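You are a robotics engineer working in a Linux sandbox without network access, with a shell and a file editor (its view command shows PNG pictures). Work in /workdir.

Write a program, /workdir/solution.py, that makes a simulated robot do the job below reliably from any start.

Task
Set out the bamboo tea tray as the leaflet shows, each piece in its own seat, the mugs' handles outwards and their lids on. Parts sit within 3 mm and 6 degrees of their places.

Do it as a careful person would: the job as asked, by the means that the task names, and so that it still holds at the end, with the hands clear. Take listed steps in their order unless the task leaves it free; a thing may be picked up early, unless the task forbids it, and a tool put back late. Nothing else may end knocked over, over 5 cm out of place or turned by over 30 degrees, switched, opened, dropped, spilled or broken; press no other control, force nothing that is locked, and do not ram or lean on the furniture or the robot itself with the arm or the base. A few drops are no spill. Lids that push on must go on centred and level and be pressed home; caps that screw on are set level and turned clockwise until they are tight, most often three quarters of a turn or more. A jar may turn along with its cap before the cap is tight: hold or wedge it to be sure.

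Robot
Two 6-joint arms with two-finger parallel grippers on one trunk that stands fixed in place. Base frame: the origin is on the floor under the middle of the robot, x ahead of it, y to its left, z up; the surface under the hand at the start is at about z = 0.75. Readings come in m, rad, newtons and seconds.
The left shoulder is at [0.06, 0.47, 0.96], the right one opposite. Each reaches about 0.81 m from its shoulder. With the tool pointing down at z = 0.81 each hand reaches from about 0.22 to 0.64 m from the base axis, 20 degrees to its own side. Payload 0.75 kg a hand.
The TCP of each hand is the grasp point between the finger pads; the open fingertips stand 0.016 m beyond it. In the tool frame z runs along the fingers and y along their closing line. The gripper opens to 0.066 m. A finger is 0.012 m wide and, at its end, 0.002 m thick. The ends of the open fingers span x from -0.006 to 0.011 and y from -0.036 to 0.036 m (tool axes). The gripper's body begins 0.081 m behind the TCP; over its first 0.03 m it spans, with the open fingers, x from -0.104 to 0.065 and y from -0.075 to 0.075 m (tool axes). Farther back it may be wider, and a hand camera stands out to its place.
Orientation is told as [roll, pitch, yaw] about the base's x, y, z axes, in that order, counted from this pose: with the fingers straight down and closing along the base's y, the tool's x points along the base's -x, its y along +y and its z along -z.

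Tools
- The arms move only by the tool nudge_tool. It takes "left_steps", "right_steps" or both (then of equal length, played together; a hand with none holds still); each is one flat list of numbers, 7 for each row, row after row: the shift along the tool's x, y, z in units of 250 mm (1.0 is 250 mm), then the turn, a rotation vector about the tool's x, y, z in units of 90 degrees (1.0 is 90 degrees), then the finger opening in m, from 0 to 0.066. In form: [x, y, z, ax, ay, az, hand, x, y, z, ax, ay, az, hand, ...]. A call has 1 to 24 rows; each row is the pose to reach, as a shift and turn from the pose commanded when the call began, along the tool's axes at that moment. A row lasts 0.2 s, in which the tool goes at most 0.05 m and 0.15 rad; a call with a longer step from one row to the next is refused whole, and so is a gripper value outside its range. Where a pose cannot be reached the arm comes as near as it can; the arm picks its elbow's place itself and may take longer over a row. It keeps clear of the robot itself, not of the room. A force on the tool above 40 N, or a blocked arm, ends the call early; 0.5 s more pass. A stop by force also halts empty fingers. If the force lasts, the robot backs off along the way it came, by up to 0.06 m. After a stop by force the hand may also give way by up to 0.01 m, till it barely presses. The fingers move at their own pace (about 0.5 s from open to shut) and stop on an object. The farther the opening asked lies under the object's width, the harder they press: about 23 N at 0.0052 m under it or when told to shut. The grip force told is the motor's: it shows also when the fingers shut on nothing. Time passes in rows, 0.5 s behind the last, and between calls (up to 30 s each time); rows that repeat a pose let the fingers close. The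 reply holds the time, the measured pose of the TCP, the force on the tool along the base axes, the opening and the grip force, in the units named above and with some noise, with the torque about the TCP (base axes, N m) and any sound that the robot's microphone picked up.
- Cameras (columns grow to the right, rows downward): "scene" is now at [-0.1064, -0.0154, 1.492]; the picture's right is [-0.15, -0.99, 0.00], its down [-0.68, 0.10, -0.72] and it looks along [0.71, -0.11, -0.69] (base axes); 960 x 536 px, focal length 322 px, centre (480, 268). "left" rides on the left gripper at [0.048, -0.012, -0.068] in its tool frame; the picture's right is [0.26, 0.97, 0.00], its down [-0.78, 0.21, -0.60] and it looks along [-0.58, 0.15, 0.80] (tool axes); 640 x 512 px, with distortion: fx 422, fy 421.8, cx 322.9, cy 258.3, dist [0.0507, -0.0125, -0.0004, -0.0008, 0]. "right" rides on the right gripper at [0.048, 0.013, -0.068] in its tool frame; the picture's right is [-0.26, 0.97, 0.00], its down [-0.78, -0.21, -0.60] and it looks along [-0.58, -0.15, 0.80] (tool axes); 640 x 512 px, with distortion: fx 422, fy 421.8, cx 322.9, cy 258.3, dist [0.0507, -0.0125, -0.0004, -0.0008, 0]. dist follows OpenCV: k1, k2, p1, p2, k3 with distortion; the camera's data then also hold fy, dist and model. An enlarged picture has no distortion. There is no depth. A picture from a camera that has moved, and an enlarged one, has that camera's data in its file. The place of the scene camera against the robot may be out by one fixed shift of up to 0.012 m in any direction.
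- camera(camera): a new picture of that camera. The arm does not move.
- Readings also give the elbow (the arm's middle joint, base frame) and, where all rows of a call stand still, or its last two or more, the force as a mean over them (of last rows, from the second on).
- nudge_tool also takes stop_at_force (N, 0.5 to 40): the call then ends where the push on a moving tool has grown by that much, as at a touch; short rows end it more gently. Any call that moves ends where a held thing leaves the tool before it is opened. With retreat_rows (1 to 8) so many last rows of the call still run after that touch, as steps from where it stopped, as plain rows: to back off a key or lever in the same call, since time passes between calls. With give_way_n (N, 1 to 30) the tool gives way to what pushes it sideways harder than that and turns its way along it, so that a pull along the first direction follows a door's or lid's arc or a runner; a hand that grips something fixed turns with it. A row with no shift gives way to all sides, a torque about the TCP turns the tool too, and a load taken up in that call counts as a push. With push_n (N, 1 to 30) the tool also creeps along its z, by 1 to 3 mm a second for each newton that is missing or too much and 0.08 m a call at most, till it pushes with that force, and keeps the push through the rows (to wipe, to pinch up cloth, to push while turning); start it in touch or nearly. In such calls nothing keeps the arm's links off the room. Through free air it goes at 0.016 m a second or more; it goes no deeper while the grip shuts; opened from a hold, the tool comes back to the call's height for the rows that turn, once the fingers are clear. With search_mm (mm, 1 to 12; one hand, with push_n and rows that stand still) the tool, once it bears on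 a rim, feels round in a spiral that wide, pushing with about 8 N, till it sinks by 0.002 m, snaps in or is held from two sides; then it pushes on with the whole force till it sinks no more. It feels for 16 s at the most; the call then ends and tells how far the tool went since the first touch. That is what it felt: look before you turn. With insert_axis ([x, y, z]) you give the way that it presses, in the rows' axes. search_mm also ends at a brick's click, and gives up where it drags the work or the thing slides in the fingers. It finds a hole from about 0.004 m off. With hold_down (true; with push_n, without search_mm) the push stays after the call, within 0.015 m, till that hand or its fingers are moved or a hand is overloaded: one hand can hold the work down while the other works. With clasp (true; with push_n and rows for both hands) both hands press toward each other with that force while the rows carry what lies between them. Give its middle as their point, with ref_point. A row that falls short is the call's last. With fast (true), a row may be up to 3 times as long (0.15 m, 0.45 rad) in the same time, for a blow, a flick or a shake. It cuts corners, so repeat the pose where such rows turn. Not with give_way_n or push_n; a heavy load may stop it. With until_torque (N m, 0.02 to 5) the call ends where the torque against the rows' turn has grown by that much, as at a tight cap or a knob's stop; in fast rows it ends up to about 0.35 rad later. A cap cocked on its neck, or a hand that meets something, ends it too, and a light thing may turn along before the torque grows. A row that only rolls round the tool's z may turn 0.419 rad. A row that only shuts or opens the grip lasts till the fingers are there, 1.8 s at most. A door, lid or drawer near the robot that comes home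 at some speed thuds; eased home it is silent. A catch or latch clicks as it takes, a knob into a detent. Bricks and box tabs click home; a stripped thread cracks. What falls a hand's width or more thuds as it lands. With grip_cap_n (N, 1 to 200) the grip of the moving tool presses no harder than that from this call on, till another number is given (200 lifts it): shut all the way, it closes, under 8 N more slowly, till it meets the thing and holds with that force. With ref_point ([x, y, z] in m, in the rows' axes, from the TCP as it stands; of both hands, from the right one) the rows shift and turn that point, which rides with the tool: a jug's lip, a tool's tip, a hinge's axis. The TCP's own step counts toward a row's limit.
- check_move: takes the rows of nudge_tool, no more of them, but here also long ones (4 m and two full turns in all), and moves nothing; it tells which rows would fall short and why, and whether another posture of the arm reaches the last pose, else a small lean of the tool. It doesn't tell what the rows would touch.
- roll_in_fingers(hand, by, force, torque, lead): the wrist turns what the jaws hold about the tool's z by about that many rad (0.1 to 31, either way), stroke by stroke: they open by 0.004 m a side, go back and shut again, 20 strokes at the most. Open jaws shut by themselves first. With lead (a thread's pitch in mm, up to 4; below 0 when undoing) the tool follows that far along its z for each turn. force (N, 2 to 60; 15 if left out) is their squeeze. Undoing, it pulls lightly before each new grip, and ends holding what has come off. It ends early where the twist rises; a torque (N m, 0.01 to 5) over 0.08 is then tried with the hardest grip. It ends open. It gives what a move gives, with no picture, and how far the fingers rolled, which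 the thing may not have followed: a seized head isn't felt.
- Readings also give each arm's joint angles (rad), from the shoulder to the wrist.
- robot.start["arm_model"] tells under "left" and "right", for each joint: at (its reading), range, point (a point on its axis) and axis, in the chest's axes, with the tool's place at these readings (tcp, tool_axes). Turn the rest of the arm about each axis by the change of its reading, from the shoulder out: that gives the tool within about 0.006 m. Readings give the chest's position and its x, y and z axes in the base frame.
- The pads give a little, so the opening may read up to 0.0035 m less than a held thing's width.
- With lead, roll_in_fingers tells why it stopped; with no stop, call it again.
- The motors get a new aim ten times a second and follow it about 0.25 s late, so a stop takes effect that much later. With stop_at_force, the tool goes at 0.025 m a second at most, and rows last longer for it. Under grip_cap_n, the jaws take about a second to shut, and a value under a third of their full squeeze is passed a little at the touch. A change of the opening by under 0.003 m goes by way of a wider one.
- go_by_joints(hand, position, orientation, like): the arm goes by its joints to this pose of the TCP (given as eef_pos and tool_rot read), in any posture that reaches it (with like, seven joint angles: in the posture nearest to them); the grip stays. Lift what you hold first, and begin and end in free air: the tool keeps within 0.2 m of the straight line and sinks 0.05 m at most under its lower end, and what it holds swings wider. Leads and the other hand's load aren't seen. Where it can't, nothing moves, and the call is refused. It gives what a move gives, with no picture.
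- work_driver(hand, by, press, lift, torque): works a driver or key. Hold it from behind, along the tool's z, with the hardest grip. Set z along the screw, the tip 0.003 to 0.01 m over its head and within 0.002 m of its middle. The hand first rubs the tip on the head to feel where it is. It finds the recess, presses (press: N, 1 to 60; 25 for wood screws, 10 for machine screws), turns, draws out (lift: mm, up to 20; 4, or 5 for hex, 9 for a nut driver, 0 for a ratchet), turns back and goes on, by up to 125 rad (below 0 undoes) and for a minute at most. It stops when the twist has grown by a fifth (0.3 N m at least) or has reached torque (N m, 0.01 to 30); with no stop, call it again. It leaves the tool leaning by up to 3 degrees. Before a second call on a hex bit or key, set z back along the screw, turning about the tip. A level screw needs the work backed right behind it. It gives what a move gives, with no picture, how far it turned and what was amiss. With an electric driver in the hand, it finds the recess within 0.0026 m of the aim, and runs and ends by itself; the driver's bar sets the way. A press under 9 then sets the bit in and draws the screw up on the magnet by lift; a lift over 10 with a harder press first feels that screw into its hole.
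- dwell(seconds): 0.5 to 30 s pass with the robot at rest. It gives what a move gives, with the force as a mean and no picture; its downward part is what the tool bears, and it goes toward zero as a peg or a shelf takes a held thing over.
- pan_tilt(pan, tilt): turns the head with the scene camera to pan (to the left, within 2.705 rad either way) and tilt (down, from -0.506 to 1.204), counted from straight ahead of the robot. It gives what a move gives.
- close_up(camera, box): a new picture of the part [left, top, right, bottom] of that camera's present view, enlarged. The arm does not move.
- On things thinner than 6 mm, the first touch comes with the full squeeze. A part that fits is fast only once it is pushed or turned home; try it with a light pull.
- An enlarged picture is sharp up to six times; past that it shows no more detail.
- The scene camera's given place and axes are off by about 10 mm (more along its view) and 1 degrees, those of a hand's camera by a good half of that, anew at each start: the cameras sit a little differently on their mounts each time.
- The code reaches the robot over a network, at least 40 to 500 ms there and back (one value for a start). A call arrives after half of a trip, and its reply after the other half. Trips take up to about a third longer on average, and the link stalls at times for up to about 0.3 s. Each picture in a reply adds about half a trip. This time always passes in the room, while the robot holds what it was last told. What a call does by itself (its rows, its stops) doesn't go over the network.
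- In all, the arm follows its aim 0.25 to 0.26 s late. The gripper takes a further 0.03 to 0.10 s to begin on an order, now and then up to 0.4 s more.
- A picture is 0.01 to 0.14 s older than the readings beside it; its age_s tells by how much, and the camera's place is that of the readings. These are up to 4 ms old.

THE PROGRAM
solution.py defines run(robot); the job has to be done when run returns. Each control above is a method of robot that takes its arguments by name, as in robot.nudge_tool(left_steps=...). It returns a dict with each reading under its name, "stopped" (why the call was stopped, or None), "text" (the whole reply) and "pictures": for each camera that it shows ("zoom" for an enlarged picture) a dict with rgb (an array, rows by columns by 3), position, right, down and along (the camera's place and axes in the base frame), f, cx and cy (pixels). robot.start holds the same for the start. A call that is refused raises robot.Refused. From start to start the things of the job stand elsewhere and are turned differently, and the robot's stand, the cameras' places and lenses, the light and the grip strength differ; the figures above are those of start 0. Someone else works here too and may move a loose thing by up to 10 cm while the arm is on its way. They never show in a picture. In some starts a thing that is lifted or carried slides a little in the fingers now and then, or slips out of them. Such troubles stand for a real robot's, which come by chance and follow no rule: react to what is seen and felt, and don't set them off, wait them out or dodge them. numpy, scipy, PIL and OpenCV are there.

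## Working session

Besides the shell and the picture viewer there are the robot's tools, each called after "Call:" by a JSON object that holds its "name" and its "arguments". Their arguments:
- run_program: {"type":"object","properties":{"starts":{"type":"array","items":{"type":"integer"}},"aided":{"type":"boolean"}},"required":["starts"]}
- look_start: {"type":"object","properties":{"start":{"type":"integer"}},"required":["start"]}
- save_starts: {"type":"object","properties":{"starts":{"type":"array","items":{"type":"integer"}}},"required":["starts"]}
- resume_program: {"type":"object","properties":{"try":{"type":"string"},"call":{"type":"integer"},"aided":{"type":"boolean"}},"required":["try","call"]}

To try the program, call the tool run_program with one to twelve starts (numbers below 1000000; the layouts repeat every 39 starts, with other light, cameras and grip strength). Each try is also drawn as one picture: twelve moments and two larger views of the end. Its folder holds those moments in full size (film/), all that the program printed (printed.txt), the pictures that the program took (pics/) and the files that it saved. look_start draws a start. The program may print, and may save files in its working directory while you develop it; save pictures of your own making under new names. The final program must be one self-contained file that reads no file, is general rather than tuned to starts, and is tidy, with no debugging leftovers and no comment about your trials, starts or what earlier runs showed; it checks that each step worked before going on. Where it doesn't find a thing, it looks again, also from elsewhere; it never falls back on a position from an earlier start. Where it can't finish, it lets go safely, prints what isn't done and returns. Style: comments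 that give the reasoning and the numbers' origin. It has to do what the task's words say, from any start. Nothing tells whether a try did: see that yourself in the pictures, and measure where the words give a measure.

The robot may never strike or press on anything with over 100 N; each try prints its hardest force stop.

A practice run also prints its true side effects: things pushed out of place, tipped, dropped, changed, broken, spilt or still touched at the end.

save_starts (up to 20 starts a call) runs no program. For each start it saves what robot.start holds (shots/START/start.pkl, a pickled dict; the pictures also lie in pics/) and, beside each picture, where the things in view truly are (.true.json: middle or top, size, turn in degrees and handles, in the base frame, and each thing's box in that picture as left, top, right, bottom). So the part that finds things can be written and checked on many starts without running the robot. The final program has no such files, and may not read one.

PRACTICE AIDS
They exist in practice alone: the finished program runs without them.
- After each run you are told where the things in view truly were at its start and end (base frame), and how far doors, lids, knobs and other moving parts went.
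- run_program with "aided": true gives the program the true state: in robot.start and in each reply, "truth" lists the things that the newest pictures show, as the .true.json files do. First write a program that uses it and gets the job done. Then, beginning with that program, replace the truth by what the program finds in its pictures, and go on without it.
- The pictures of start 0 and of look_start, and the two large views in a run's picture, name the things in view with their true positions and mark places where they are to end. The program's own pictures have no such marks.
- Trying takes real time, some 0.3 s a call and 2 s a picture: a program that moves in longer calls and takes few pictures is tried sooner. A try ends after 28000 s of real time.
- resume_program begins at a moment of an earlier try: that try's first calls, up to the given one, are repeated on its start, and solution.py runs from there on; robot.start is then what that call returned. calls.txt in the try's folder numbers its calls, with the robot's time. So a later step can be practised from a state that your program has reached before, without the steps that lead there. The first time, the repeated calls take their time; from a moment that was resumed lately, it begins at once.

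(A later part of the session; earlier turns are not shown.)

```bash
cd /workdir && cat src/k_route.py src/l_eyes.py
```

```text
# --------------------------------------------------------------------------
# Routes.  A piece goes to its seat in one grip where one arm reaches both ends
# with it; else it is set down on the way, or passed from hand to hand.
# --------------------------------------------------------------------------

def other_side(side):
    return SIDES[1 - SIDES.index(side)]


class Seat:
    """A piece's place, given in the frame of what carries it.

    depth: how far above its place a piece first meets the seat's rim.
    slack: how far it may be off sideways and still go in.
    drops: heights over its place at which it may be let go, once the seat guides it.
    """

    def __init__(self, name, base, place, depth, slack, drops=(0,)):
        self.kind, self.base, self.place = KINDS[name], base, np.array(place) * MM
        self.depth, self.slack, self.drops = depth * MM, slack * MM, np.array(drops) * MM
        self.rot = turn(np.sign(place[1]) * np.pi / 2 * Z) if name == "mug" else np.eye(3)
        self.piece = None

    def carrier(self):
        return self.base.piece if isinstance(self.base, Seat) else self.base

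    def pose(self):
        base = self.carrier().pose
        if isinstance(self.base, Seat):
            base = self.base.kind.aligned(base, self.base.pose())
        return base @ pose_of(self.rot, self.place)

    def goals(self, route):
        """The poses in which a piece may be let go, their drops and their costs; none if something lies there."""
        likes, middle = self.kind.likes(), self.kind.mesh.middle
        core = middle + (self.kind.skin - middle) * [0.8, 0.8, 1]
        barred = route.terrain.headroom(shifted(self.pose(), self.depth * Z)[None], core)[0, 0] < -4 * MM
        drops = np.repeat(self.drops, len(likes))
        return (shifted(np.tile(self.pose() @ likes, (len(self.drops), 1, 1)), drops[:, None] * Z), drops,
                drops / (25 * MM) + (np.inf if barred else 0))

    def holds(self, piece):
        """Whether a piece is in this seat.

        A piece that is down in its seat cannot be over 2 mm off sideways, so the tests that count
        are those of height and angle.  They are well within the task's 3 mm and 6 degrees, except
        for slim pieces, which lean by up to 4 degrees in their holes.  A piece that has passed
        is not taken out again for what may be the error of a distant look.
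        """
        if not (piece.known and piece.kind is self.kind and self.carrier()):
            return False
        pose = self.pose()
        way = piece.middle - apply(pose, piece.mesh.middle)
        errors = np.array([np.linalg.norm(way[:2]) / (3.5 * MM), way[2] / (2.4 * MM), -way[2] / (6 * MM),
                           self.kind.apart(piece.pose, pose) / ((6.5 if self.kind.is_slim else 4) * DEG)])
        return errors.max() < (1.3 if piece is self.piece else 1)

    def lodge(self):
        """Ties its piece to the carrier.  A glimpse past other things can lead an estimate astray;
        that is undone here, and left for the last inspection to decide."""
        piece = self.piece
        if not self.holds(piece):
            piece.put(self.kind.aligned(self.pose(), piece.pose), piece.slack(1.5 * DEG, 0.8 * MM),
                      self.carrier())
        elif piece.parent is not self.carrier():
            piece.put(piece.pose, piece.slack(1.5 * DEG, 0.8 * MM), self.carrier())
        piece.lodged = True


class Aside:
    """Stands in for a seat where a piece only has to get out of the way: off the tray, and far from a point."""

    depth = 0.0

    def __init__(self, point):
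        self.point = point

    def goals(self, route):
        spots, costs = route.free_spots(400 if route.kind.spins else 80, route.kind.rests[:1])
        kept = ((np.linalg.norm(spots[:, :2, 3] - self.point[:2], axis=1) > 0.17)
                & (distances(route.scene.tray.kind.solids, apply(inv(route.scene.tray.pose), spots[:, :3, 3]))
                   > 20 * MM))
        spots = (spots[kept][:100, None] @ route.likes).reshape(-1, 4, 4)
        return spots, np.zeros(len(spots)), np.repeat(costs[kept][:100], len(route.likes))

    @staticmethod
    def holds(piece):
        return False


class Leg:
    """One carry: the arm, its grip, the piece's pose as planned and as gripped, and where to."""

    def __init__(self, cost, side, grips, origin, tool):
        self.cost, self.side, self.origin = cost, side, origin
        self.grip, self.width, self.opening = grips.poses[0], grips.widths[0], grips.openings[0]
        self.gripped, self.first_opening = tool @ inv(self.grip), self.opening
        self.target, self.drop, self.seated, self.taker = None, 0.0, False, None


class Route:
    RELAY, HANDOVER = 2.5, 3.0  # as much as a cramped and far-stretched grip costs

    def __init__(self, scene, piece, seat, rng, without=()):
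        self.scene, self.piece, self.seat, self.rng = scene, piece, seat, rng
        self.kind, self.grips = piece.kind, grips_of(piece.kind).shunning(piece.tried_grips)
        self.holder = next((arm for arm in scene.arms if arm.held is piece), None)
        if self.holder:  # its present grip comes first, and is the only one to start with
            self.grips = Grips([inv(piece.pose) @ self.holder.pose, *self.grips.poses],
                               [self.holder.width + PAD_GIVE, *self.grips.widths], [0, *self.grips.costs])
        self.terrain = Terrain(scene, [piece, *without])
        self.likes = self.kind.likes()
        self.goals, self.drops, self.goal_costs = seat.goals(self)
        self.spots, self.spot_costs = np.zeros((0, 4, 4)), np.zeros(0)

    def rate(self, side, grips, poses, rise):
        """The cost of each grip (columns) on the piece at each pose (rows)."""
        return self.rate_tools(side, poses[:, None] @ grips.poses, grips.openings, rise)

    def rate_tools(self, side, tools, openings, rise):
        cost = effort(side, tools, rise)
        for opening in np.unique(openings):
            chosen = np.isfinite(cost) & (openings == opening)
            cost[chosen] += self.terrain.crowding(side, tools[chosen], opening)
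        return cost

    def picks(self, stage):
        """Tool poses to start with (rows) for each grip (columns), their openings and each arm's costs.

        Closing fingers can also turn a loose piece a little, if they start wider apart.
        """
        grips, pose = self.grips, self.piece.pose
        if self.holder:
            costs = {side: np.full((1, len(grips.costs)), np.inf) for side in SIDES}
            costs[self.holder.side][0, 0] = 0
            return (pose @ grips.poses)[None], grips.openings[None], costs
        poses = pose @ self.likes
        if self.kind.name == "divider" and pose[2, 2] < 0.7:  # either end may go down
            poses = np.vstack([poses, poses @ self.kind.upended])
        turns = [0 * Z]
        if stage and not self.scene.is_held_fast(self.piece):
            light = self.kind.mass < 0.1
            swivels = light and bool(self.kind.spins or pose[2, 2] < 0.7)
            ways = [7 * X, 7 * Y] + [16 * Z] * swivels + [20 * X, 20 * Y] * (light and stage > 1)
            turns += [sign * way * DEG for way in ways for sign in (1, -1)]
        square = poses[:, None] @ grips.poses @ pose_of(pos=PAD)
        tools = np.tile(square, (len(turns), 1, 1, 1))
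        tools[..., :3, :3] = np.vstack([turn(way) @ square[..., :3, :3] for way in turns])
        tools = tools @ pose_of(pos=-PAD)
        angles = np.repeat(np.linalg.norm(turns, axis=1), len(poses))[:, None]
        openings = np.minimum(grips.openings + 8 * MM * (angles > 10 * DEG), WIDE_OPEN).round(4)
        extra = grips.costs + (angles > 0) + angles / (15 * DEG)
        return tools, openings, {side: self.rate_tools(side, tools, openings, 40 * MM) + extra
                                 for side in SIDES}

    def free_spots(self, count, rests):
        """Random poses in which the piece would lie level, with room around it."""
        terrain, found = self.terrain, []
        for rest in rests:
            rot, tries = upright_turn(rest), 2500
            skin = self.kind.skin @ rot.T
            foot = skin[skin[:, 2] < skin[:, 2].min() + 1.5 * MM]
            poses = np.tile(np.eye(4), (tries, 1, 1))
            poses[:, :3, :3] = about(2, self.rng.uniform(0, 2 * np.pi, tries))
            poses[:, :2, 3] = self.rng.normal([0.36, 0], [0.1, 0.14], (tries, 2))
            poses = poses[self.scene.open_ground.ravel()[terrain.cells(poses[:, :3, 3])]]
            under = terrain.cells(spread_over(poses, foot))
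            floor = terrain.levels[under, 0]
            poses[:, 2, 3] = floor.max(axis=1) - skin[:, 2].min()
            room = terrain.headroom(poses, skin)
            good = ((np.ptp(floor, axis=1) < 1 * MM) & (floor[:, 0] < TABLE_Z + 17 * MM)
                    & (room[:, 3] > -1 * MM) & self.scene.open_ground.ravel()[under].all(axis=1))
            cost = 0.3 * (room[:, 4] < -1 * MM) + 1.5 * (rest[2] < 0.9)
            found += list(zip(poses[good] @ pose_of(rot), cost[good]))[:count]
        return (np.array([pose for pose, _ in found]).reshape(-1, 4, 4),
                np.array([cost for _, cost in found]))

    def to_seat(self, side, grips):
        return self.rate(side, grips, self.goals, self.seat.depth + 15 * MM) + self.goal_costs[:, None]

    def lay_relays(self, useful, rests, legs):
        """Picks spots on the way, each with the cost of going on from it in up to so many legs."""
        spots, own = self.free_spots(120 if self.kind.spins else 25, rests)
        self.spots = (spots[:, None] @ self.likes).reshape(-1, 4, 4)
        grips = {side: self.grips.only(useful[side]) for side in SIDES}
        there = {side: self.rate(side, grips[side], self.spots, 40 * MM).reshape(
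            len(spots), len(self.likes), len(useful[side])).min(axis=1) for side in SIDES}
        onward = {side: self.to_seat(side, grips[side]).min(axis=0) for side in SIDES}
        for _ in range(legs):
            costs = self.RELAY + own + np.hstack([there[side] + grips[side].costs + onward[side]
                                                  for side in SIDES]).min(axis=1, initial=np.inf)
            onward = {side: np.minimum(onward[side], (there[side] + costs[:, None]).min(
                axis=0, initial=np.inf)) for side in SIDES}
        kept = np.argsort(costs)[:min(np.isfinite(costs).sum(), 60)]
        self.spots = (spots[kept, None] @ self.likes).reshape(-1, 4, 4)
        self.spot_costs = np.repeat(costs[kept], len(self.likes))

    def onward(self, side, grips):
        """The cost of each way on (rows: goals, then spots) with each grip (columns)."""
        return np.vstack([self.to_seat(side, grips),
                          self.rate(side, grips, self.spots, 40 * MM) + self.spot_costs[:, None]])

    def aim(self, leg, grip):
        """Sets a leg's target for a grip, and returns what is left of the route's cost."""
        costs = self.onward(leg.side, Grips([grip], [leg.width], [0]))[:, 0]
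        row = np.argmin(costs)
        if np.isfinite(costs[row]):
            leg.seated = row < len(self.goals) and isinstance(self.seat, Seat)
            leg.drop = self.drops[row] if leg.seated else 0.0
            leg.target = shifted(np.vstack([self.goals, self.spots])[row], -leg.drop * Z)
        return costs[row]

    def offers(self, side):
        """Tool poses in which a hand holds a piece out to the other, with their costs."""
        toward = 1 if side == "right" else -1
        rots = [turn(toward * bearing * DEG * Z) @ turn(-lean * DEG * Y) @ FINGERS_DOWN
                @ turn(roll * DEG * Z) for bearing in (60, 90) for lean in (20, 40, 60)
                for roll in range(0, 360, 30)]
        # Well over the counter, so that a piece that slips is not lost.
        x = max(0.38, self.scene.home[0] - 0.15)
        tools = np.array([pose_of(rot, np.array([x, 0, z]) - rot @ PAD)
                          for z in (0.88, 0.93) for rot in rots])
        costs = effort(side, tools) + 6 * (tools[:, 2, 3] - 0.88)
        costs[self.terrain.headroom(tools, hand_points(side, 0.03))[:, 4] < 20 * MM] = np.inf
        return tools[np.isfinite(costs)], costs[np.isfinite(costs)]

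    def handover(self, side, giving, taking, limit):
        """The cheapest passing of the piece under a limit: its cost, both grips, and the poses."""
        grips, taker, best = self.grips, other_side(side), None
        offers, offer_costs = self.offers(side)
        takes = np.argsort(taking)[:min(np.isfinite(taking).sum(), 80)]
        spun = (self.likes[:, None] @ grips.poses[takes]).reshape(-1, 4, 4)
        takes = np.tile(takes, len(self.likes))
        for give in np.argsort(giving)[:60]:
            if giving[give] + taking.min() + self.HANDOVER + 0.5 > limit:
                break
            relative = inv(grips.poses[give]) @ spun
            near = np.flatnonzero((relative[:, 2, 2] < np.cos(65 * DEG)) & (np.linalg.norm(
                spread_over(relative, PAD[None])[:, 0] - PAD, axis=1) > 14 * MM))
            pieces = offers @ inv(grips.poses[give])
            lowest = self.terrain.headroom(pieces, self.kind.skin)[:, 4]
            costs = (effort(taker, offers[:, None] @ relative[near]) + taking[takes[near]]
                     + np.where(lowest > 15 * MM, offer_costs, np.inf)[:, None]
                     + giving[give] + self.HANDOVER)
            solids = hand_solids(side, grips.openings[give])
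            for column in np.argsort(costs.min(axis=0))[:25]:
                take, points = takes[near[column]], hand_points(taker, grips.openings[takes[near[column]]])
                if costs[:, column].min() >= limit:
                    break
                gap = distances(solids, apply(relative[near[column]], points)).min()
                if gap > 3 * MM:
                    tools = offers @ relative[near[column]]
                    total = costs[:, column] + 0.5 * (gap < 6 * MM) + np.where(
                        self.terrain.headroom(tools, points)[:, 4] > 20 * MM, 0, np.inf)
                    row = np.argmin(total)
                    if total[row] < limit:
                        limit = total[row]
                        best = limit, give, take, pieces[row], tools[row]
        return best

    def first_leg(self):
        """The first leg of the cheapest route, or None.  Longer routes are tried only at need."""
        grips, best = self.grips, None
        if not np.isfinite(self.goal_costs).any():
            return None
        seat = {side: self.to_seat(side, grips).min(axis=0) + grips.costs for side in SIDES}

        def leg_for(cost, side, grip):
            row = np.argmin(picks[side][:, grip])
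            leg = Leg(cost, side, grips.only([grip]), self.piece.pose, tools[row, grip])
            leg.first_opening = openings[row, grip]
            return leg

        for stage in range(3):
            tools, openings, picks = self.picks(stage)
            pick = {side: picks[side].min(axis=0) for side in SIDES}
            if stage:
                most = 30 if stage == 1 else 200
                useful = {side: np.unique(np.concatenate(
                    [np.argsort(cost)[:min(np.isfinite(cost).sum(), most)]
                     for cost in (pick[side], seat[side])]
                    + [self.rng.permutation(len(grips.costs))[:100 * (stage - 1)]])) for side in SIDES}
                if not self.kind.is_slim:
                    self.lay_relays(useful, self.kind.rests[:1 if stage == 1 else 3], stage)
            onward = {side: seat[side] - grips.costs for side in SIDES}
            best = None
            for side in SIDES:
                if stage:
                    onward[side][useful[side]] = self.onward(side, grips.only(useful[side])).min(axis=0)
                total = pick[side] + onward[side]
                grip = np.argmin(total)
                if total[grip] < (best.cost if best else np.inf):
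                    best = leg_for(total[grip], side, grip)
                    self.aim(best, best.grip)
            # Thin pieces do not stand by themselves; others are passed only as a last resort.
            for side in SIDES if stage > (not self.kind.is_slim) else ():
                taker = other_side(side)
                passed = self.handover(side, pick[side], onward[taker] + grips.costs,
                                       best.cost if best else 30)
                if passed:
                    cost, give, take, offered, taken = passed
                    best = leg_for(cost, side, give)
                    best.target, best.taker = offered, Leg(0, taker, grips.only([take]), offered, taken)
                    self.aim(best.taker, best.taker.grip)
            if best and best.cost < (3.5, 12, np.inf)[stage]:
                break
        return best


# --------------------------------------------------------------------------
# Looking with the scene camera.
# --------------------------------------------------------------------------

# Focal lengths in pixels of enlarged scene pictures; the last is the sharpest there is.
WHOLE, TILE, FINE = 700, 1200, 1900


class Eyes:
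    """Takes pictures and keeps the scene up to date."""

    def __init__(self, robot, scene):
        self.robot, self.scene, self.wide = robot, scene, None

    def open(self):
        """Points the head at the counter, where it then stays, and finds the tray."""
        scene = self.scene
        for pan, tilt in ((0, 0.85), (0.25, 0.75), (-0.25, 0.75)):
            self.robot.pan_tilt(pan=pan, tilt=tilt)
            picture = self.robot.camera(camera="scene")["pictures"]["scene"]
            scene.camera.put(told_pose(picture), spreads(1.2 * DEG, [8 * MM, 8 * MM, 12 * MM]))
            self.wide, scene.home = View(picture, scene.camera), None
            for _, pixel in list(Search(self.wide, scene).spots(scene.tray.kind, 2)):
                scene.home = self.wide.on_level(pixel, TABLE_Z + TRAY_TOP * MM)
                scene.search([self.zoom(scene.home, TILE)], [scene.tray])
                if scene.tray.known:
                    scene.home = scene.tray.pose[:3, 3].copy()
                    return
        raise Trouble("the tray was not found")

    def zoom(self, point, focal):
        box = self.wide.box_about(point, focal)
        return View(self.robot.close_up(camera="scene", box=box)["pictures"]["zoom"], self.scene.camera)

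    def survey(self):
        """Checks all things against three pictures of the counter and looks for the missing.

        Seated pieces show too little from here to be given up; the hands look at those.
        """
        scene = self.scene
        views = [self.zoom(scene.home + [-0.02, y, 0.03], TILE) for y in (0, 0.38, -0.38)]
        for things in (scene.boards, scene.pieces):
            for view in views:
                scene.observe(view)
            for thing in things:
                plain = thing.misses == 0 and (thing.merit >= SURE or thing.kind.is_board)
                thing.known &= plain or thing.parent is not None
            missing = [thing for thing in things if not thing.known]
            if missing:
                scene.search(views, missing)
            scene.tray.known = True
        if not any(arm.held for arm in scene.arms):  # else an arm hides part of the counter
            self.wide = View(self.robot.camera(camera="scene")["pictures"]["scene"], scene.camera)
            scene.chart(self.wide)

    def glance(self):
        """Tells from one picture whether the loose things that the arms leave in sight are in place."""
        view = self.zoom(self.scene.home + [-0.02, 0, 0.03], WHOLE)
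        arms = widened(silhouette(view, [body for arm in self.scene.arms for body in arm.veils()]), 12)
        for thing in self.scene.things():
            hidden = view.sample(view.pixels(apply(thing.pose, thing.kind.skin))[None], arms).mean()
            if thing.parent is None and hidden < 0.2 and self.scene.follow(view, thing) is False:
                if thing.misses and not self.scene.follow(self.zoom(thing.middle, TILE), thing):
                    return False
        return True

    def check(self, arm, piece, closely=True, watcher=None):
        """Looks at a piece from a hand, from the other if it watches, and from the head.

        Tells whether it is as thought, or None if no camera has it in sight.
        """
        scene, foot = self.scene, piece.pose[:3, 3] + 10 * MM * Z
        verdicts, views = [], []
        for camera in filter(None, (arm, watcher)):
            views.append(camera.view(None if camera is arm else foot))
            verdicts.append(scene.observe(views[-1]).get(piece))
        if closely or not any(verdicts):
            views.append(self.zoom(foot, FINE))
            verdicts.append(scene.observe(views[-1]).get(piece))
        if any(verdicts) or False not in verdicts:
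            return any(verdicts) or None
        return arm.held is piece and any(scene.refind_held(view, piece) for view in views)
```

```bash
cd /workdir && cat src/h_scene.py src/m_moves.py
```

```text
# --------------------------------------------------------------------------
# The scene: all things, kept up to date from the pictures.
# --------------------------------------------------------------------------

PIECES = (["red carton", "yellow carton", "green carton", "mug", "mug", "organiser"]
          + ["infuser"] * 2 + ["lid"] * 2 + ["spoon"] * 2 + ["milk"] * 2
          + ["sugar stick"] * 2 + ["coffee stick"] * 2 + ["divider"] * 2)  # the plainest to see first
# The counter's working area, in m about where the tray first lies.
COUNTER_LOW, COUNTER_HIGH = np.array([-0.24, -0.66]), np.array([0.27, 0.64])
BASE_PLATE = (0.2, 0.84)  # the front and the top of the plate that carries the arms
CONFIRMED = 0.5  # support of a true fit is 0.6 to 1; that of a chance fit stays under 0.45
SURE = 0.75  # the merit of nine in ten true finds is higher; that of a look-alike stays lower


def fingers_alone(views):
    """A view that shows black what is dark in all of several views, and the rest like the counter."""
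    light = np.max([view.soft.sum(axis=2) for view in views], axis=0)
    bright = cv2.threshold(np.uint8(np.clip(35 * np.log(light + 1), 0, 255)), 0, 1, cv2.THRESH_OTSU)[1]
    labels = cv2.connectedComponents(bright)[1]
    ground = np.uint8(labels == np.bincount(labels[bright > 0]).argmax())
    # Along the outline the grey levels are kept, which place it to a part of a pixel.
    darkest, lightest = cv2.erode(light, np.ones((7, 7))), widened(light, 3)
    rim = widened(ground, 2) > cv2.erode(ground, np.ones((5, 5)))
    share = np.where(rim, (light - darkest) / (lightest - darkest + 1), ground)
    view = copy.copy(views[-1])
    view.soft = np.float32(BLACK + share[..., None] * np.subtract(COUNTER, BLACK))
    return view


def print_contrasts(view, piece, bodies):
    """How ragged a picture is across a piece's print, and where that would be were it upended."""
    lines = np.array([piece.kind.inked, piece.kind.inked * [1, 1, -1] + 2 * piece.mesh.middle])
    points = apply(piece.pose, lines)
    pixels, depths = view.pixels(points), view.local(points)[..., 2]
    flat = pixels.reshape(-1, 2)
    shown = Sight(view, bodies, flat).cast(flat)[0].reshape(depths.shape) > depths - 1 * MM
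    facing = unit(lines[0].mean(axis=1) * [1, 1, 0]) @ unit(apply(inv(piece.pose), view.pose[:3, 3]))
    sharp = np.linalg.norm(np.diff(pixels, axis=2), axis=-1).min(axis=(0, 2)) > 1.5
    usable = (shown & view.inside(pixels)).all(axis=(0, 2)) & (facing > 0.5) & sharp
    if usable.sum() < 3:
        return 0.0, 0.0
    steps = [np.abs(np.diff(log_colour(view.sample(half[usable])).mean(axis=2))) for half in pixels]
    return tuple(np.median(half, axis=1).mean() for half in steps)  # a shadow's edge is a single step


class Scene:
    def __init__(self):
        self.belief = Belief()
        self.camera = Frame(self.belief)
        self.boards = [Thing(self.belief, KINDS[name]) for name in ("tray", "left mat", "right mat")]
        self.tray, self.right_mat = self.boards[0], self.boards[2]
        self.pieces = [Thing(self.belief, KINDS[name]) for name in PIECES]
        self.arms = []
        self.home = None  # where the tray was first seen
        self.clutter = self.suspected = self.open_ground = None  # by the terrain's cells; see chart

    def things(self):
        return [thing for thing in self.boards + self.pieces if thing.known]

    def bodies(self, but=None):
        return ([thing for thing in self.things() if thing is not but]
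                + [body for arm in self.arms for body in arm.veils()])

    def on_counter(self, points):
        if self.home is None:
            return np.all(np.abs(points[..., :2] - [0.55, 0]) < [0.45, 0.8], axis=-1)
        local = points[..., :2] - self.home[:2]
        return np.all((local > COUNTER_LOW) & (local < COUNTER_HIGH), axis=-1)

    def ground(self, points):
        """The height of the counter or board under each point; pockets count as filled."""
        height = np.full(len(points), TABLE_Z)
        for board in self.boards:
            if board.known:
                local = apply(inv(board.pose), points)
                for _, middle, half in board.kind.solids:
                    over = np.all(np.abs(local - middle)[:, :2] < half[:2], axis=1)
                    height[over] = np.maximum(height[over], TABLE_Z + middle[2] + half[2])
        return height

    def gap(self, kind, pose):
        """How far a thing could sink before it met the counter or a board."""
        points = apply(pose, kind.skin)
        return (points[:, 2] - (TABLE_Z if kind.is_board else self.ground(points))).min()

    def has_room(self, kind, pose):
        """Whether a thing could be there: on the counter, and not inside another of its class."""
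        points = apply(pose, kind.skin)
        if kind.is_board:
            side = {"tray": 0, "left mat": 1, "right mat": -1}[kind.name]
            return side == 0 or side * (pose[1, 3] - self.home[1]) > 0.2
        gaps = [distances(other.kind.solids, apply(inv(other.pose), points))
                for other in self.pieces if other.known]
        return self.on_counter(pose[:3, 3]) and all(gap.min() > -6 * MM and np.mean(gap < 2 * MM) < 0.25
                                                    for gap in gaps)

    def take(self, view, thing, fit):
        # Model and lens errors are about 0.15 mm.  The distance follows from the size in the
        # picture, which blur and model may put out by twice that.
        sight = apply(inv(fit.pose), view.pose[:3, 3]) - thing.mesh.middle
        floor = thing.slack(0.15 * MM / thing.mesh.radius, 0.15 * MM)
        floor[3:, 3:] += np.outer(sight, sight) * (0.3 * MM / thing.mesh.radius) ** 2
        self.belief.absorb(view.camera, thing, fit, floor)
        thing.misses = 0

    def follow(self, view, thing):
        """Checks a thing against a picture and refines the estimate; None if it is out of sight."""
        others = self.bodies(but=thing)
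        doubt = self.belief.doubt(view.camera, thing)
        fit = Fit(view, thing.mesh, thing.pose, doubt + thing.nudge(0.4), others)
        if fit.count < Fit.FEWEST:
            return None
        push = thing.nudge(1.5 if thing.lodged and thing.name != "mug" else 4.0)
        if fit.presence < 0.7:  # it may have been pushed, or have slid in the fingers
            second = Fit(view, thing.mesh, thing.pose, doubt + push, others)
            if second.presence > fit.presence + 0.12 and second.score() > 1.2 * fit.score():
                fit = second
        thing.fit = fit
        if fit.presence < CONFIRMED:
            thing.misses += fit.count > 0.3 * fit.total and fit.presence < 0.4
            return False
        blur = doubt + thing.nudge(0.2)
        surprise = fit.offset @ fit.info @ np.linalg.solve(np.eye(6) + blur @ fit.info, fit.offset)
        if surprise > 20:
            thing.loosen(0.6 * push)
        self.take(view, thing, fit)
        if thing.name == "mug":
            self.read_handle(view, thing, others)
        elif thing.kind.inked is not None and not thing.oriented and not thing.lodged:
            self.read_print(view, thing, others)
        return True

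    @staticmethod
    def read_print(view, piece, others):
        """Tells top from foot.  The print's contrast is 0.07 or more, a plain face's under 0.035."""
        contrasts = print_contrasts(view, piece, [piece] + others)
        piece.oriented = max(contrasts) > 2.5 * min(contrasts) + 0.03
        if piece.oriented and contrasts[1] > contrasts[0]:
            piece.put(piece.pose @ piece.kind.upended, piece.nudge(1.0), piece.parent, view.camera)

    def read_handle(self, view, mug, others):
        """Tells which way a mug's handle points; its round body fits a picture at any turn."""
        if view.focal * 10 * MM < 8 * view.local(mug.middle)[2]:  # the handle is under 8 pixels thick
            return
        others = others + [Body(CUP, mug.pose)]
        prior = spreads(np.array([0.3, 0.3, 6]) * DEG, 0.4 * MM, 45 * MM * Z)
        own = Fit(view, HANDLE, mug.pose, prior, others)
        if mug.oriented and (own.count < 0.25 * own.total or own.presence > 0.55):
            best = own
        else:
            best = max([own] + [Fit(view, HANDLE, mug.pose @ twin, prior, others) for twin in mug.kind.twins],
                       key=Fit.score)
        if best.presence > 0.62 and best.count > max(0.25 * best.total, 35):
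            turned_by = turn_vector((inv(mug.pose) @ best.pose)[:3, :3])[2]
            if abs(turned_by) > 3 * DEG:
                mug.local = mug.local @ pose_of(turn(turned_by * Z))
                mug.loosen(spreads(2 * DEG * Z, 0) + mug.nudge(0.5))
            mug.oriented = True

    def refind(self, view, piece):
        """Tries other poses of a loose piece on a close picture; tells whether it is there at all."""
        kind, piece.known = piece.kind, False
        search, fits = Search(view, self), []
        own = search.tried(kind, piece.pose, spreads(2 * DEG, 1 * MM, piece.mesh.middle))
        # From afar, a piece that seems to lie on its side or its back is often mistaken.
        unsure = own.presence < 0.6 or piece.pose[2, 2] < 0.8 or max(piece.merit, own.merit) < SURE
        for stage in range(3 * unsure):
            if max((fit.merit for fit in fits), default=0) < kind.usual - 0.05:
                fits += self.candidates([search], kind, 1, stage, piece.middle)
        best = max(fits, key=Fit.evidence, default=own)
        if best.merit > 0.6 and best.presence > own.presence + 0.05:
            own, merit = best, piece.merit
            self.enter(view, piece, best)
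            piece.merit = merit
        piece.merit, piece.known = max(piece.merit, own.merit), own.presence > CONFIRMED
        return piece.known

    def refind_held(self, view, piece):
        """Tries a held piece swivelled and slid in the fingers; tells whether it was found."""
        tool, others = piece.parent.pose, self.bodies(but=piece)
        fits = [Fit(view, piece.mesh, shifted(turned_about(piece.pose, apply(tool, PAD), angle * tool[:3, 1]),
                                              -slide * Z), piece.nudge(4.0), others)
                for angle in np.arange(-60, 61, 12) * DEG for slide in (0, 8 * MM)]
        best = max(fits, key=Fit.score)
        found = best.support > 0.6 and best.presence > 0.72  # of so many tries, one may pass 0.6 by chance
        if found:
            piece.put(best.pose, piece.nudge(3.0), piece.parent)
            self.follow(view, piece)
        return found

    def follow_fingers(self, views, arm):
        """The empty fingers, alike in several of a hand's pictures, tell how its camera sits."""
        view, fingers = fingers_alone(views), arm.fingers()
        doubt = self.belief.doubt(view.camera, arm.linkage) + spreads(0.003, 2 * MM)
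        # From a wrong distance only one finger would be matched, so several are tried.
        fit = max((Fit(view, fingers.mesh, shifted(fingers.pose, depth * MM * view.pose[:3, 2]), doubt, [])
                   for depth in (-10, 0, 10)), key=lambda fit: fit.support)
        if fit.support > 0.45:
            self.belief.absorb(view.camera, arm.linkage, fit, spreads(0.004, 0.3 * MM))
        return fit.support > 0.45

    def observe(self, view):
        """Follows all that a picture shows, from the largest down, which steadies the camera."""
        def size(thing):
            pixels = view.pixels(apply(thing.pose, thing.kind.skin))
            depth = view.local(thing.middle)[2]
            share = view.inside(pixels).mean()
            return share * thing.mesh.radius / max(depth, 0.05) if depth > 0 else 0.0

        sizes = {thing: size(thing) for thing in self.things()}
        return {thing: self.follow(view, thing) for thing in sorted(sizes, key=lambda t: -sizes[t])
                if sizes[thing] * view.focal > 7}

    def enter(self, view, thing, fit):
        """Takes a newly found thing into the estimate."""
        if thing.kind.is_board:  # it lies flat on the counter, which tells the camera's height and tilt
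            yaw = np.arctan2(fit.pose[1, 0], fit.pose[0, 0])
            pose = pose_of(turn(yaw * Z), np.append(fit.pose[:2, 3], TABLE_Z))
            thing.put(pose, spreads([5e-4, 5e-4, 0.3], [0.3, 0.3, 0.1 * MM]))
        else:
            thing.put(fit.pose, thing.slack(10 * DEG, 4 * MM), beside=view.camera)
            thing.oriented = self.is_held_fast(thing)
        thing.merit, fit.pull = fit.merit, np.zeros(6)
        self.take(view, thing, fit)

    def holders(self, kind):
        """The places on the right mat that keep sticks and dividers upright."""
        places = RACK_HOLES if "stick" in kind.name else DIVIDER_SLOTS if kind.name == "divider" else []
        return [self.right_mat.pose @ pose_of(pos=np.array([x, y, MAT_TOP]) * MM)
                for x, y in places if self.right_mat.known]

    def is_held_fast(self, piece):
        return piece.parent is not None or any(np.linalg.norm(place[:3, 3] - piece.pose[:3, 3]) < 5 * MM
                                               for place in self.holders(piece.kind))

    def chart(self, view):
        """Charts from a wide picture how high other things may stand, and where the counter is bare.

        Nothing can stand higher on a spot than the picture shows something foreign above it.
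        Where a known thing hides the spot itself, such a height is only suspected.
        """
        known = widened(silhouette(view, self.bodies()), 3) > 0
        around = (widened(silhouette(view, [self.tray]), 45) > 0) & ~known
        light, hue = brightness_and_hue(log_colour(cv2.GaussianBlur(view.soft, (0, 0), 0.7)))
        light, hue = light - np.median(light[around]), hue - np.median(hue[around], axis=0)
        rough = np.hypot(*(cv2.Sobel(light, cv2.CV_32F, k, 1 - k) / 8 for k in (0, 1)))
        foreign = ((np.abs(light + 0.1) > 0.5) | (np.linalg.norm(hue, axis=2) > 0.13)
                   | (rough > 0.045)) & ~known
        foreign = cv2.morphologyEx(foreign.astype(np.uint8), cv2.MORPH_CLOSE, np.ones((7, 7)))
        # Bare counter runs on to the tray; a patch of its colour inside an outline does not.
        labels = cv2.connectedComponents(1 - foreign, connectivity=4)[1]
        foreign = labels != np.bincount(labels[around & (foreign == 0)]).argmax()
        shown = np.where(known, 0, np.where(foreign, 1, -1)).astype(np.float32)
        step = 3
        grid = np.moveaxis(np.indices(np.array(Terrain.SHAPE) // step), 0, -1) * step + 1
        grid = Terrain.CORNER + Terrain.CELL * grid
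        rises = np.arange(0, 0.3, 6 * MM)
        columns = np.array([cv2.remap(shown, view.pixels(np.dstack(
            [grid, np.full(grid.shape[:2], TABLE_Z + rise)])).astype(np.float32), None, cv2.INTER_NEAREST)
            for rise in rises])
        standing = np.array([np.cumsum(gaps, axis=0) < 2 for gaps in (columns <= 0, columns < 0)])
        heights = TABLE_Z + np.max(rises[:, None, None] * (standing & (columns > 0)), axis=1)
        heights[:, grid[..., 0] < self.home[0] + COUNTER_LOW[0] + 0.03] = TABLE_Z
        heights[:, grid[..., 0] < BASE_PLATE[0]] = BASE_PLATE[1]
        bare = cv2.erode(((columns[0] <= 0) & self.on_counter(grid)).astype(np.uint8), np.ones((5, 5)))
        self.clutter, self.suspected, self.open_ground = (
            np.kron(cells, np.ones((step, step), cells.dtype)) for cells in (*np.float32(heights), bare > 0))
        for thing, cells in itertools.product(self.things(), (self.clutter, self.suspected)):
            # Where a known thing stands, nothing else does.
            corners = (apply(thing.pose, thing.mesh.points)[:, :2] - Terrain.CORNER) / Terrain.CELL
            outline = cv2.convexHull(np.round(corners[:, ::-1]).astype(np.int32))
            cv2.fillConvexPoly(cells, outline, TABLE_Z)
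            cv2.polylines(cells, [outline], True, TABLE_Z, 13)

    def search(self, views, wanted, weakest=0.52):
        """Looks for things that are not known, taking plain cases first so that they hide less."""
        searches = [Search(view, self) for view in views]
        doubtful = {thing.kind: [] for thing in wanted}

        def accept(kind, fit, least):
            missing = [thing for thing in wanted if thing.kind is kind and not thing.known]
            if missing and fit.merit > max(least, weakest) and self.has_room(kind, fit.pose):
                missing[0].fit = fit
                self.enter(fit.view, missing[0], fit)
                for search in searches:
                    search.cover(missing[:1])
            return all(thing.known for thing in missing)

        for stage in (0, 0, 1, 2):
            for kind in doubtful:
                count = sum(thing.kind is kind and not thing.known for thing in wanted)
                for fit in self.candidates(searches, kind, count, stage):
                    doubtful[kind].append(fit)
                    if accept(kind, fit, kind.usual - 0.1):
                        break
            for kind, fits in doubtful.items() if stage else ():
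                for fit in sorted(fits, key=Fit.evidence, reverse=True):
                    accept(kind, fit, kind.usual - 0.2 if stage == 1 else 0)

    def candidates(self, searches, kind, count, stage, near=None):
        """Fits of a kind of thing, from the most promising spots on; only those near a point, if given."""
        def wanted(place):
            return near is None or np.linalg.norm(place - near) < 45 * MM + kind.mesh.radius

        if not count:
            return
        for pose in self.holders(kind) if stage == 0 else ():
            if near is None or np.linalg.norm((pose[:3, 3] - near)[:2]) < 20 * MM:
                yield max((search.tried(kind, pose, spreads(2 * DEG, 1 * MM)) for search in searches),
                          key=lambda fit: fit.merit)
        spots = [(promise, pixel, search) for search in searches
                 for promise, pixel in search.spots(kind, count + 3)]
        tried = []
        for _, pixel, search in sorted(spots, key=lambda spot: -spot[0]):
            place = search.view.on_level(pixel, TABLE_Z + kind.mesh.middle[2])
            if (len(tried) < count + 3 and search.free[int(pixel[1]), int(pixel[0])] and wanted(place)
                    and all(np.linalg.norm(place - other) > kind.girth / 3 for other in tried)):
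                tried.append(place)
                yield from filter(None, [search.best(kind, pixel, stage)])


# --------------------------------------------------------------------------
# Getting about with the arms, and looking with their cameras.
# --------------------------------------------------------------------------

# Out of the scene camera's sight of the counter, and clear of the wall beside it.
PARKED = {side: pose_of(FINGERS_DOWN, [0.24, 1.04 * SHOULDER[side][1], 1.13]) for side in SIDES}


def hoisted(arm, pose, height):
    """Joint readings from a pose straight up to a height, drawn in and tipped where the arm must."""
    rise, path = max(height - pose[2, 3], 0), []
    for lift in np.linspace(0, rise, int(np.ceil(rise / 0.09)) + 1):
        wrist = pose[:3, 3] + lift * Z - WRIST_TO_TCP * pose[:3, 2] - SHOULDER[arm.side]
        over = np.linalg.norm(wrist[:2]) - np.sqrt((ARM_SPAN - 3 * MM) ** 2 - wrist[2] ** 2)
        inward = max(over, 0) * unit(wrist * [1, 1, 0])
        path.append(arm.linkage.readings_for(shifted(pose, lift * Z - inward))[0])
    return list(np.clip(np.unwrap(path, axis=0), *JOINT_RANGE))


class Moves:
    APART = 0.3  # in y, of an idle hand from the middle and from a working one; each spans 0.11 m

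    def __init__(self, robot, scene, rng):
        self.robot, self.scene, self.rng = robot, scene, rng
        self.arms = {arm.side: arm for arm in scene.arms}

    def travel(self, arm, pose):
        """Goes up, across and down, as low as is safe, so that what slips does not fall far."""
        terrain = Terrain(self.scene, [arm.held])
        points = hand_points(arm.side, round(max(arm.opening, arm.width), 2))
        if arm.held:
            points = np.vstack([points, apply(inv(arm.pose) @ arm.held.pose, arm.held.kind.skin)])
        tried = []
        for height in np.arange(0.8, 1.08, 0.02):
            up, down = (hoisted(arm, end, height) for end in (arm.pose, pose))
            across = np.linspace(up[-1], down[-1], int(np.abs(down[-1] - up[-1]).max() / 0.04) + 2)
            tools = np.array([arm.linkage.at(joints)[0] for joints in across])
            tried.append((terrain.headroom(tools, points)[:, 4].min(), up[1:] + down[::-1]))
            if tried[-1][0] > 15 * MM:
                break
        arm.move(max(tried, key=lambda entry: entry[0])[1], Arm.TRAVEL)
        if arm.held:
            arm.held.loosen(arm.held.nudge(0.4))

    @staticmethod
    def is_parked(arm):
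        return np.linalg.norm(arm.miss(PARKED[arm.side])) < 0.06

    def park(self, arm):
        if not self.is_parked(arm):
            self.travel(arm, PARKED[arm.side])
            self.resync(arm)

    def make_way_for(self, arm, point):
        """Parks the other hand, unless it watches from its own side and far from a point."""
        other = self.arms[other_side(arm.side)]
        aside = np.sign(SHOULDER[other.side][1]) * (other.pose[1, 3] - np.array([0, point[1]]))
        if np.any(aside < self.APART):
            self.park(other)

    def resync(self, arm):
        """Rows count from an aim that is never told; a move by joints makes it known again."""
        joints = joints_for(arm.side, PARKED[arm.side])[0]
        for lift in (0, 0.03, -0.03):
            with contextlib.suppress(self.robot.Refused):
                return arm.jump(joints - [0, lift, 0, 0, 0, 0])

    def aimed_at(self, arm, point, ranges):
        """Random tool poses that have a point at these distances beyond and between the fingertips."""
        bearing, lean, roll = self.rng.uniform([-np.pi, 0, -np.pi], [np.pi, 0.8, np.pi],
                                               (len(ranges), 3)).T
        tools = np.tile(np.eye(4), (len(ranges), 1, 1))
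        tools[:, :3, :3] = about(2, bearing) @ about(1, lean) @ FINGERS_DOWN @ about(2, roll)
        sights = apply(arm.mount, np.outer(ranges, [0, -0.12, 1]))
        return shifted(tools, point - np.einsum("nij,nj->ni", tools[:, :3, :3], sights))

    def vantage(self, point, arms):
        """Takes an open hand to where its camera has a point before it, and returns the view."""
        count, terrain, found = 600, Terrain(self.scene), []
        for arm in arms:
            tools = self.aimed_at(arm, point, np.full(count, 0.24))
            cost = effort(arm.side, tools) + self.rng.uniform(0, 0.7, count) + 0.5 * self.is_parked(arm)
            for index in np.argsort(cost)[:min(np.isfinite(cost).sum(), 40)]:
                if terrain.headroom(tools[index, None], hand_points(arm.side, WIDE_OPEN))[0, 4] > 30 * MM:
                    found.append((cost[index], arm, tools[index]))
                    break
        if not found:
            return None
        _, arm, tool = min(found, key=lambda entry: entry[0])
        self.park(self.arms[other_side(arm.side)])
        arm.opening = WIDE_OPEN
        self.travel(arm, tool)
        return arm.view()

    def post_watcher(self, worker, tool, points):
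        """Takes the idle hand to where it sees some points while the worker's is at a tool pose.

        A hand's own fingers hide the foot of what they hold, and its arm hides it from the head.
        """
        arm, middle = self.arms[other_side(worker.side)], points.mean(axis=0)
        tools = self.aimed_at(arm, middle, self.rng.uniform(0.25, 0.8, 6000))
        aside = np.sign(SHOULDER[arm.side][1]) * (tools[:, 1, 3, None] - [0, middle[1]])
        tools = tools[np.all(aside > self.APART + 0.02, axis=1) & (tools[:, 0, 3] > 0.25)]
        pixel = arm.wide.pixels(middle)
        if np.all(np.abs(pixel - arm.wide.centre - [0, -60]) < [60, 110]) and not self.is_parked(arm):
            tools = np.vstack([arm.pose[None], tools])
        eyes = spread_over(tools, arm.mount[None, :3, 3])[:, 0]
        cost = (0.5 * effort(arm.side, tools) + 2 * np.linalg.norm(eyes - middle, axis=1)
                + np.minimum(10 * np.linalg.norm(tools[:, :3, 3] - arm.pose[:3, 3], axis=1), 0.5))
        terrain, solids = Terrain(self.scene, [worker.held]), hand_solids(worker.side, worker.width)
        chosen = np.argsort(cost)[:min(np.isfinite(cost).sum(), 80)]
        room = terrain.headroom(tools[chosen], hand_points(arm.side, WIDE_OPEN))[:, 4]
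        chosen = chosen[room > 30 * MM]
        for index in chosen:
            rays = points + np.arange(6, 260, 6)[:, None, None] * MM * unit(eyes[index] - points)
            barred = ((rays[..., 2] < terrain.levels[terrain.cells(rays), 0])
                      | (distances(solids, apply(inv(tool), rays.reshape(-1, 3))) < 0).reshape(len(rays), -1))
            cost[index] += 4 * barred.any(axis=0).mean()
        if not len(chosen):
            return None
        best = tools[chosen[np.argmin(cost[chosen])]]
        if not np.array_equal(best, arm.pose):
            arm.opening = WIDE_OPEN
            self.travel(arm, best)
        return arm

    def calibrate(self, arm):
        """Learns how a hand and its camera truly lie, from the fingers and the boards in its view."""
        toward, views = np.sign(SHOULDER[arm.side][1]), []
        for x, y in ((-0.03, 0.06), (-0.05, 0.0), (0.02, 0.1), (0.0, 0.3), (-0.1, 0.33)):
            view = self.vantage(self.scene.home + [x, toward * y, 0.02], [arm])
            if view:
                views.append(view)
                self.scene.observe(view)
        if views:
            self.scene.follow_fingers(views, arm)

    def look_for(self, piece):
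        """Whether any of a few looks from other sides finds a piece where it is thought to be."""
        views = (self.vantage(piece.middle, self.scene.arms) for _ in range(3))
        return any(view and self.scene.observe(view).get(piece) for view in views)

    def hunt(self, wanted):
        """Looks from close by at some pieces, and over the whole counter for those not surely found."""
        for piece in wanted:
            view = piece.known and self.vantage(piece.middle, self.scene.arms)
            if view:
                self.scene.observe(view)
                self.scene.refind(view, piece)
        for x, y in itertools.product((0.08, -0.11), (0.3, 0.45, 0.15, 0, -0.15, -0.3, -0.45)):
            view = (any(not piece.known or piece.merit < SURE for piece in wanted)
                    and self.vantage(self.scene.home + [x, y, 0], self.scene.arms))
            if view:
                self.scene.observe(view)
                doubtful = [piece for piece in wanted if piece.known and piece.merit < SURE]
                for piece in doubtful:
                    piece.known = False
                self.scene.search([view], [piece for piece in wanted if not piece.known],
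                                  max([0.6] + [piece.merit for piece in doubtful]))
                for piece in doubtful:
                    piece.known = True
        for piece in wanted:  # nothing on the counter looks more like it
            piece.merit = SURE
```

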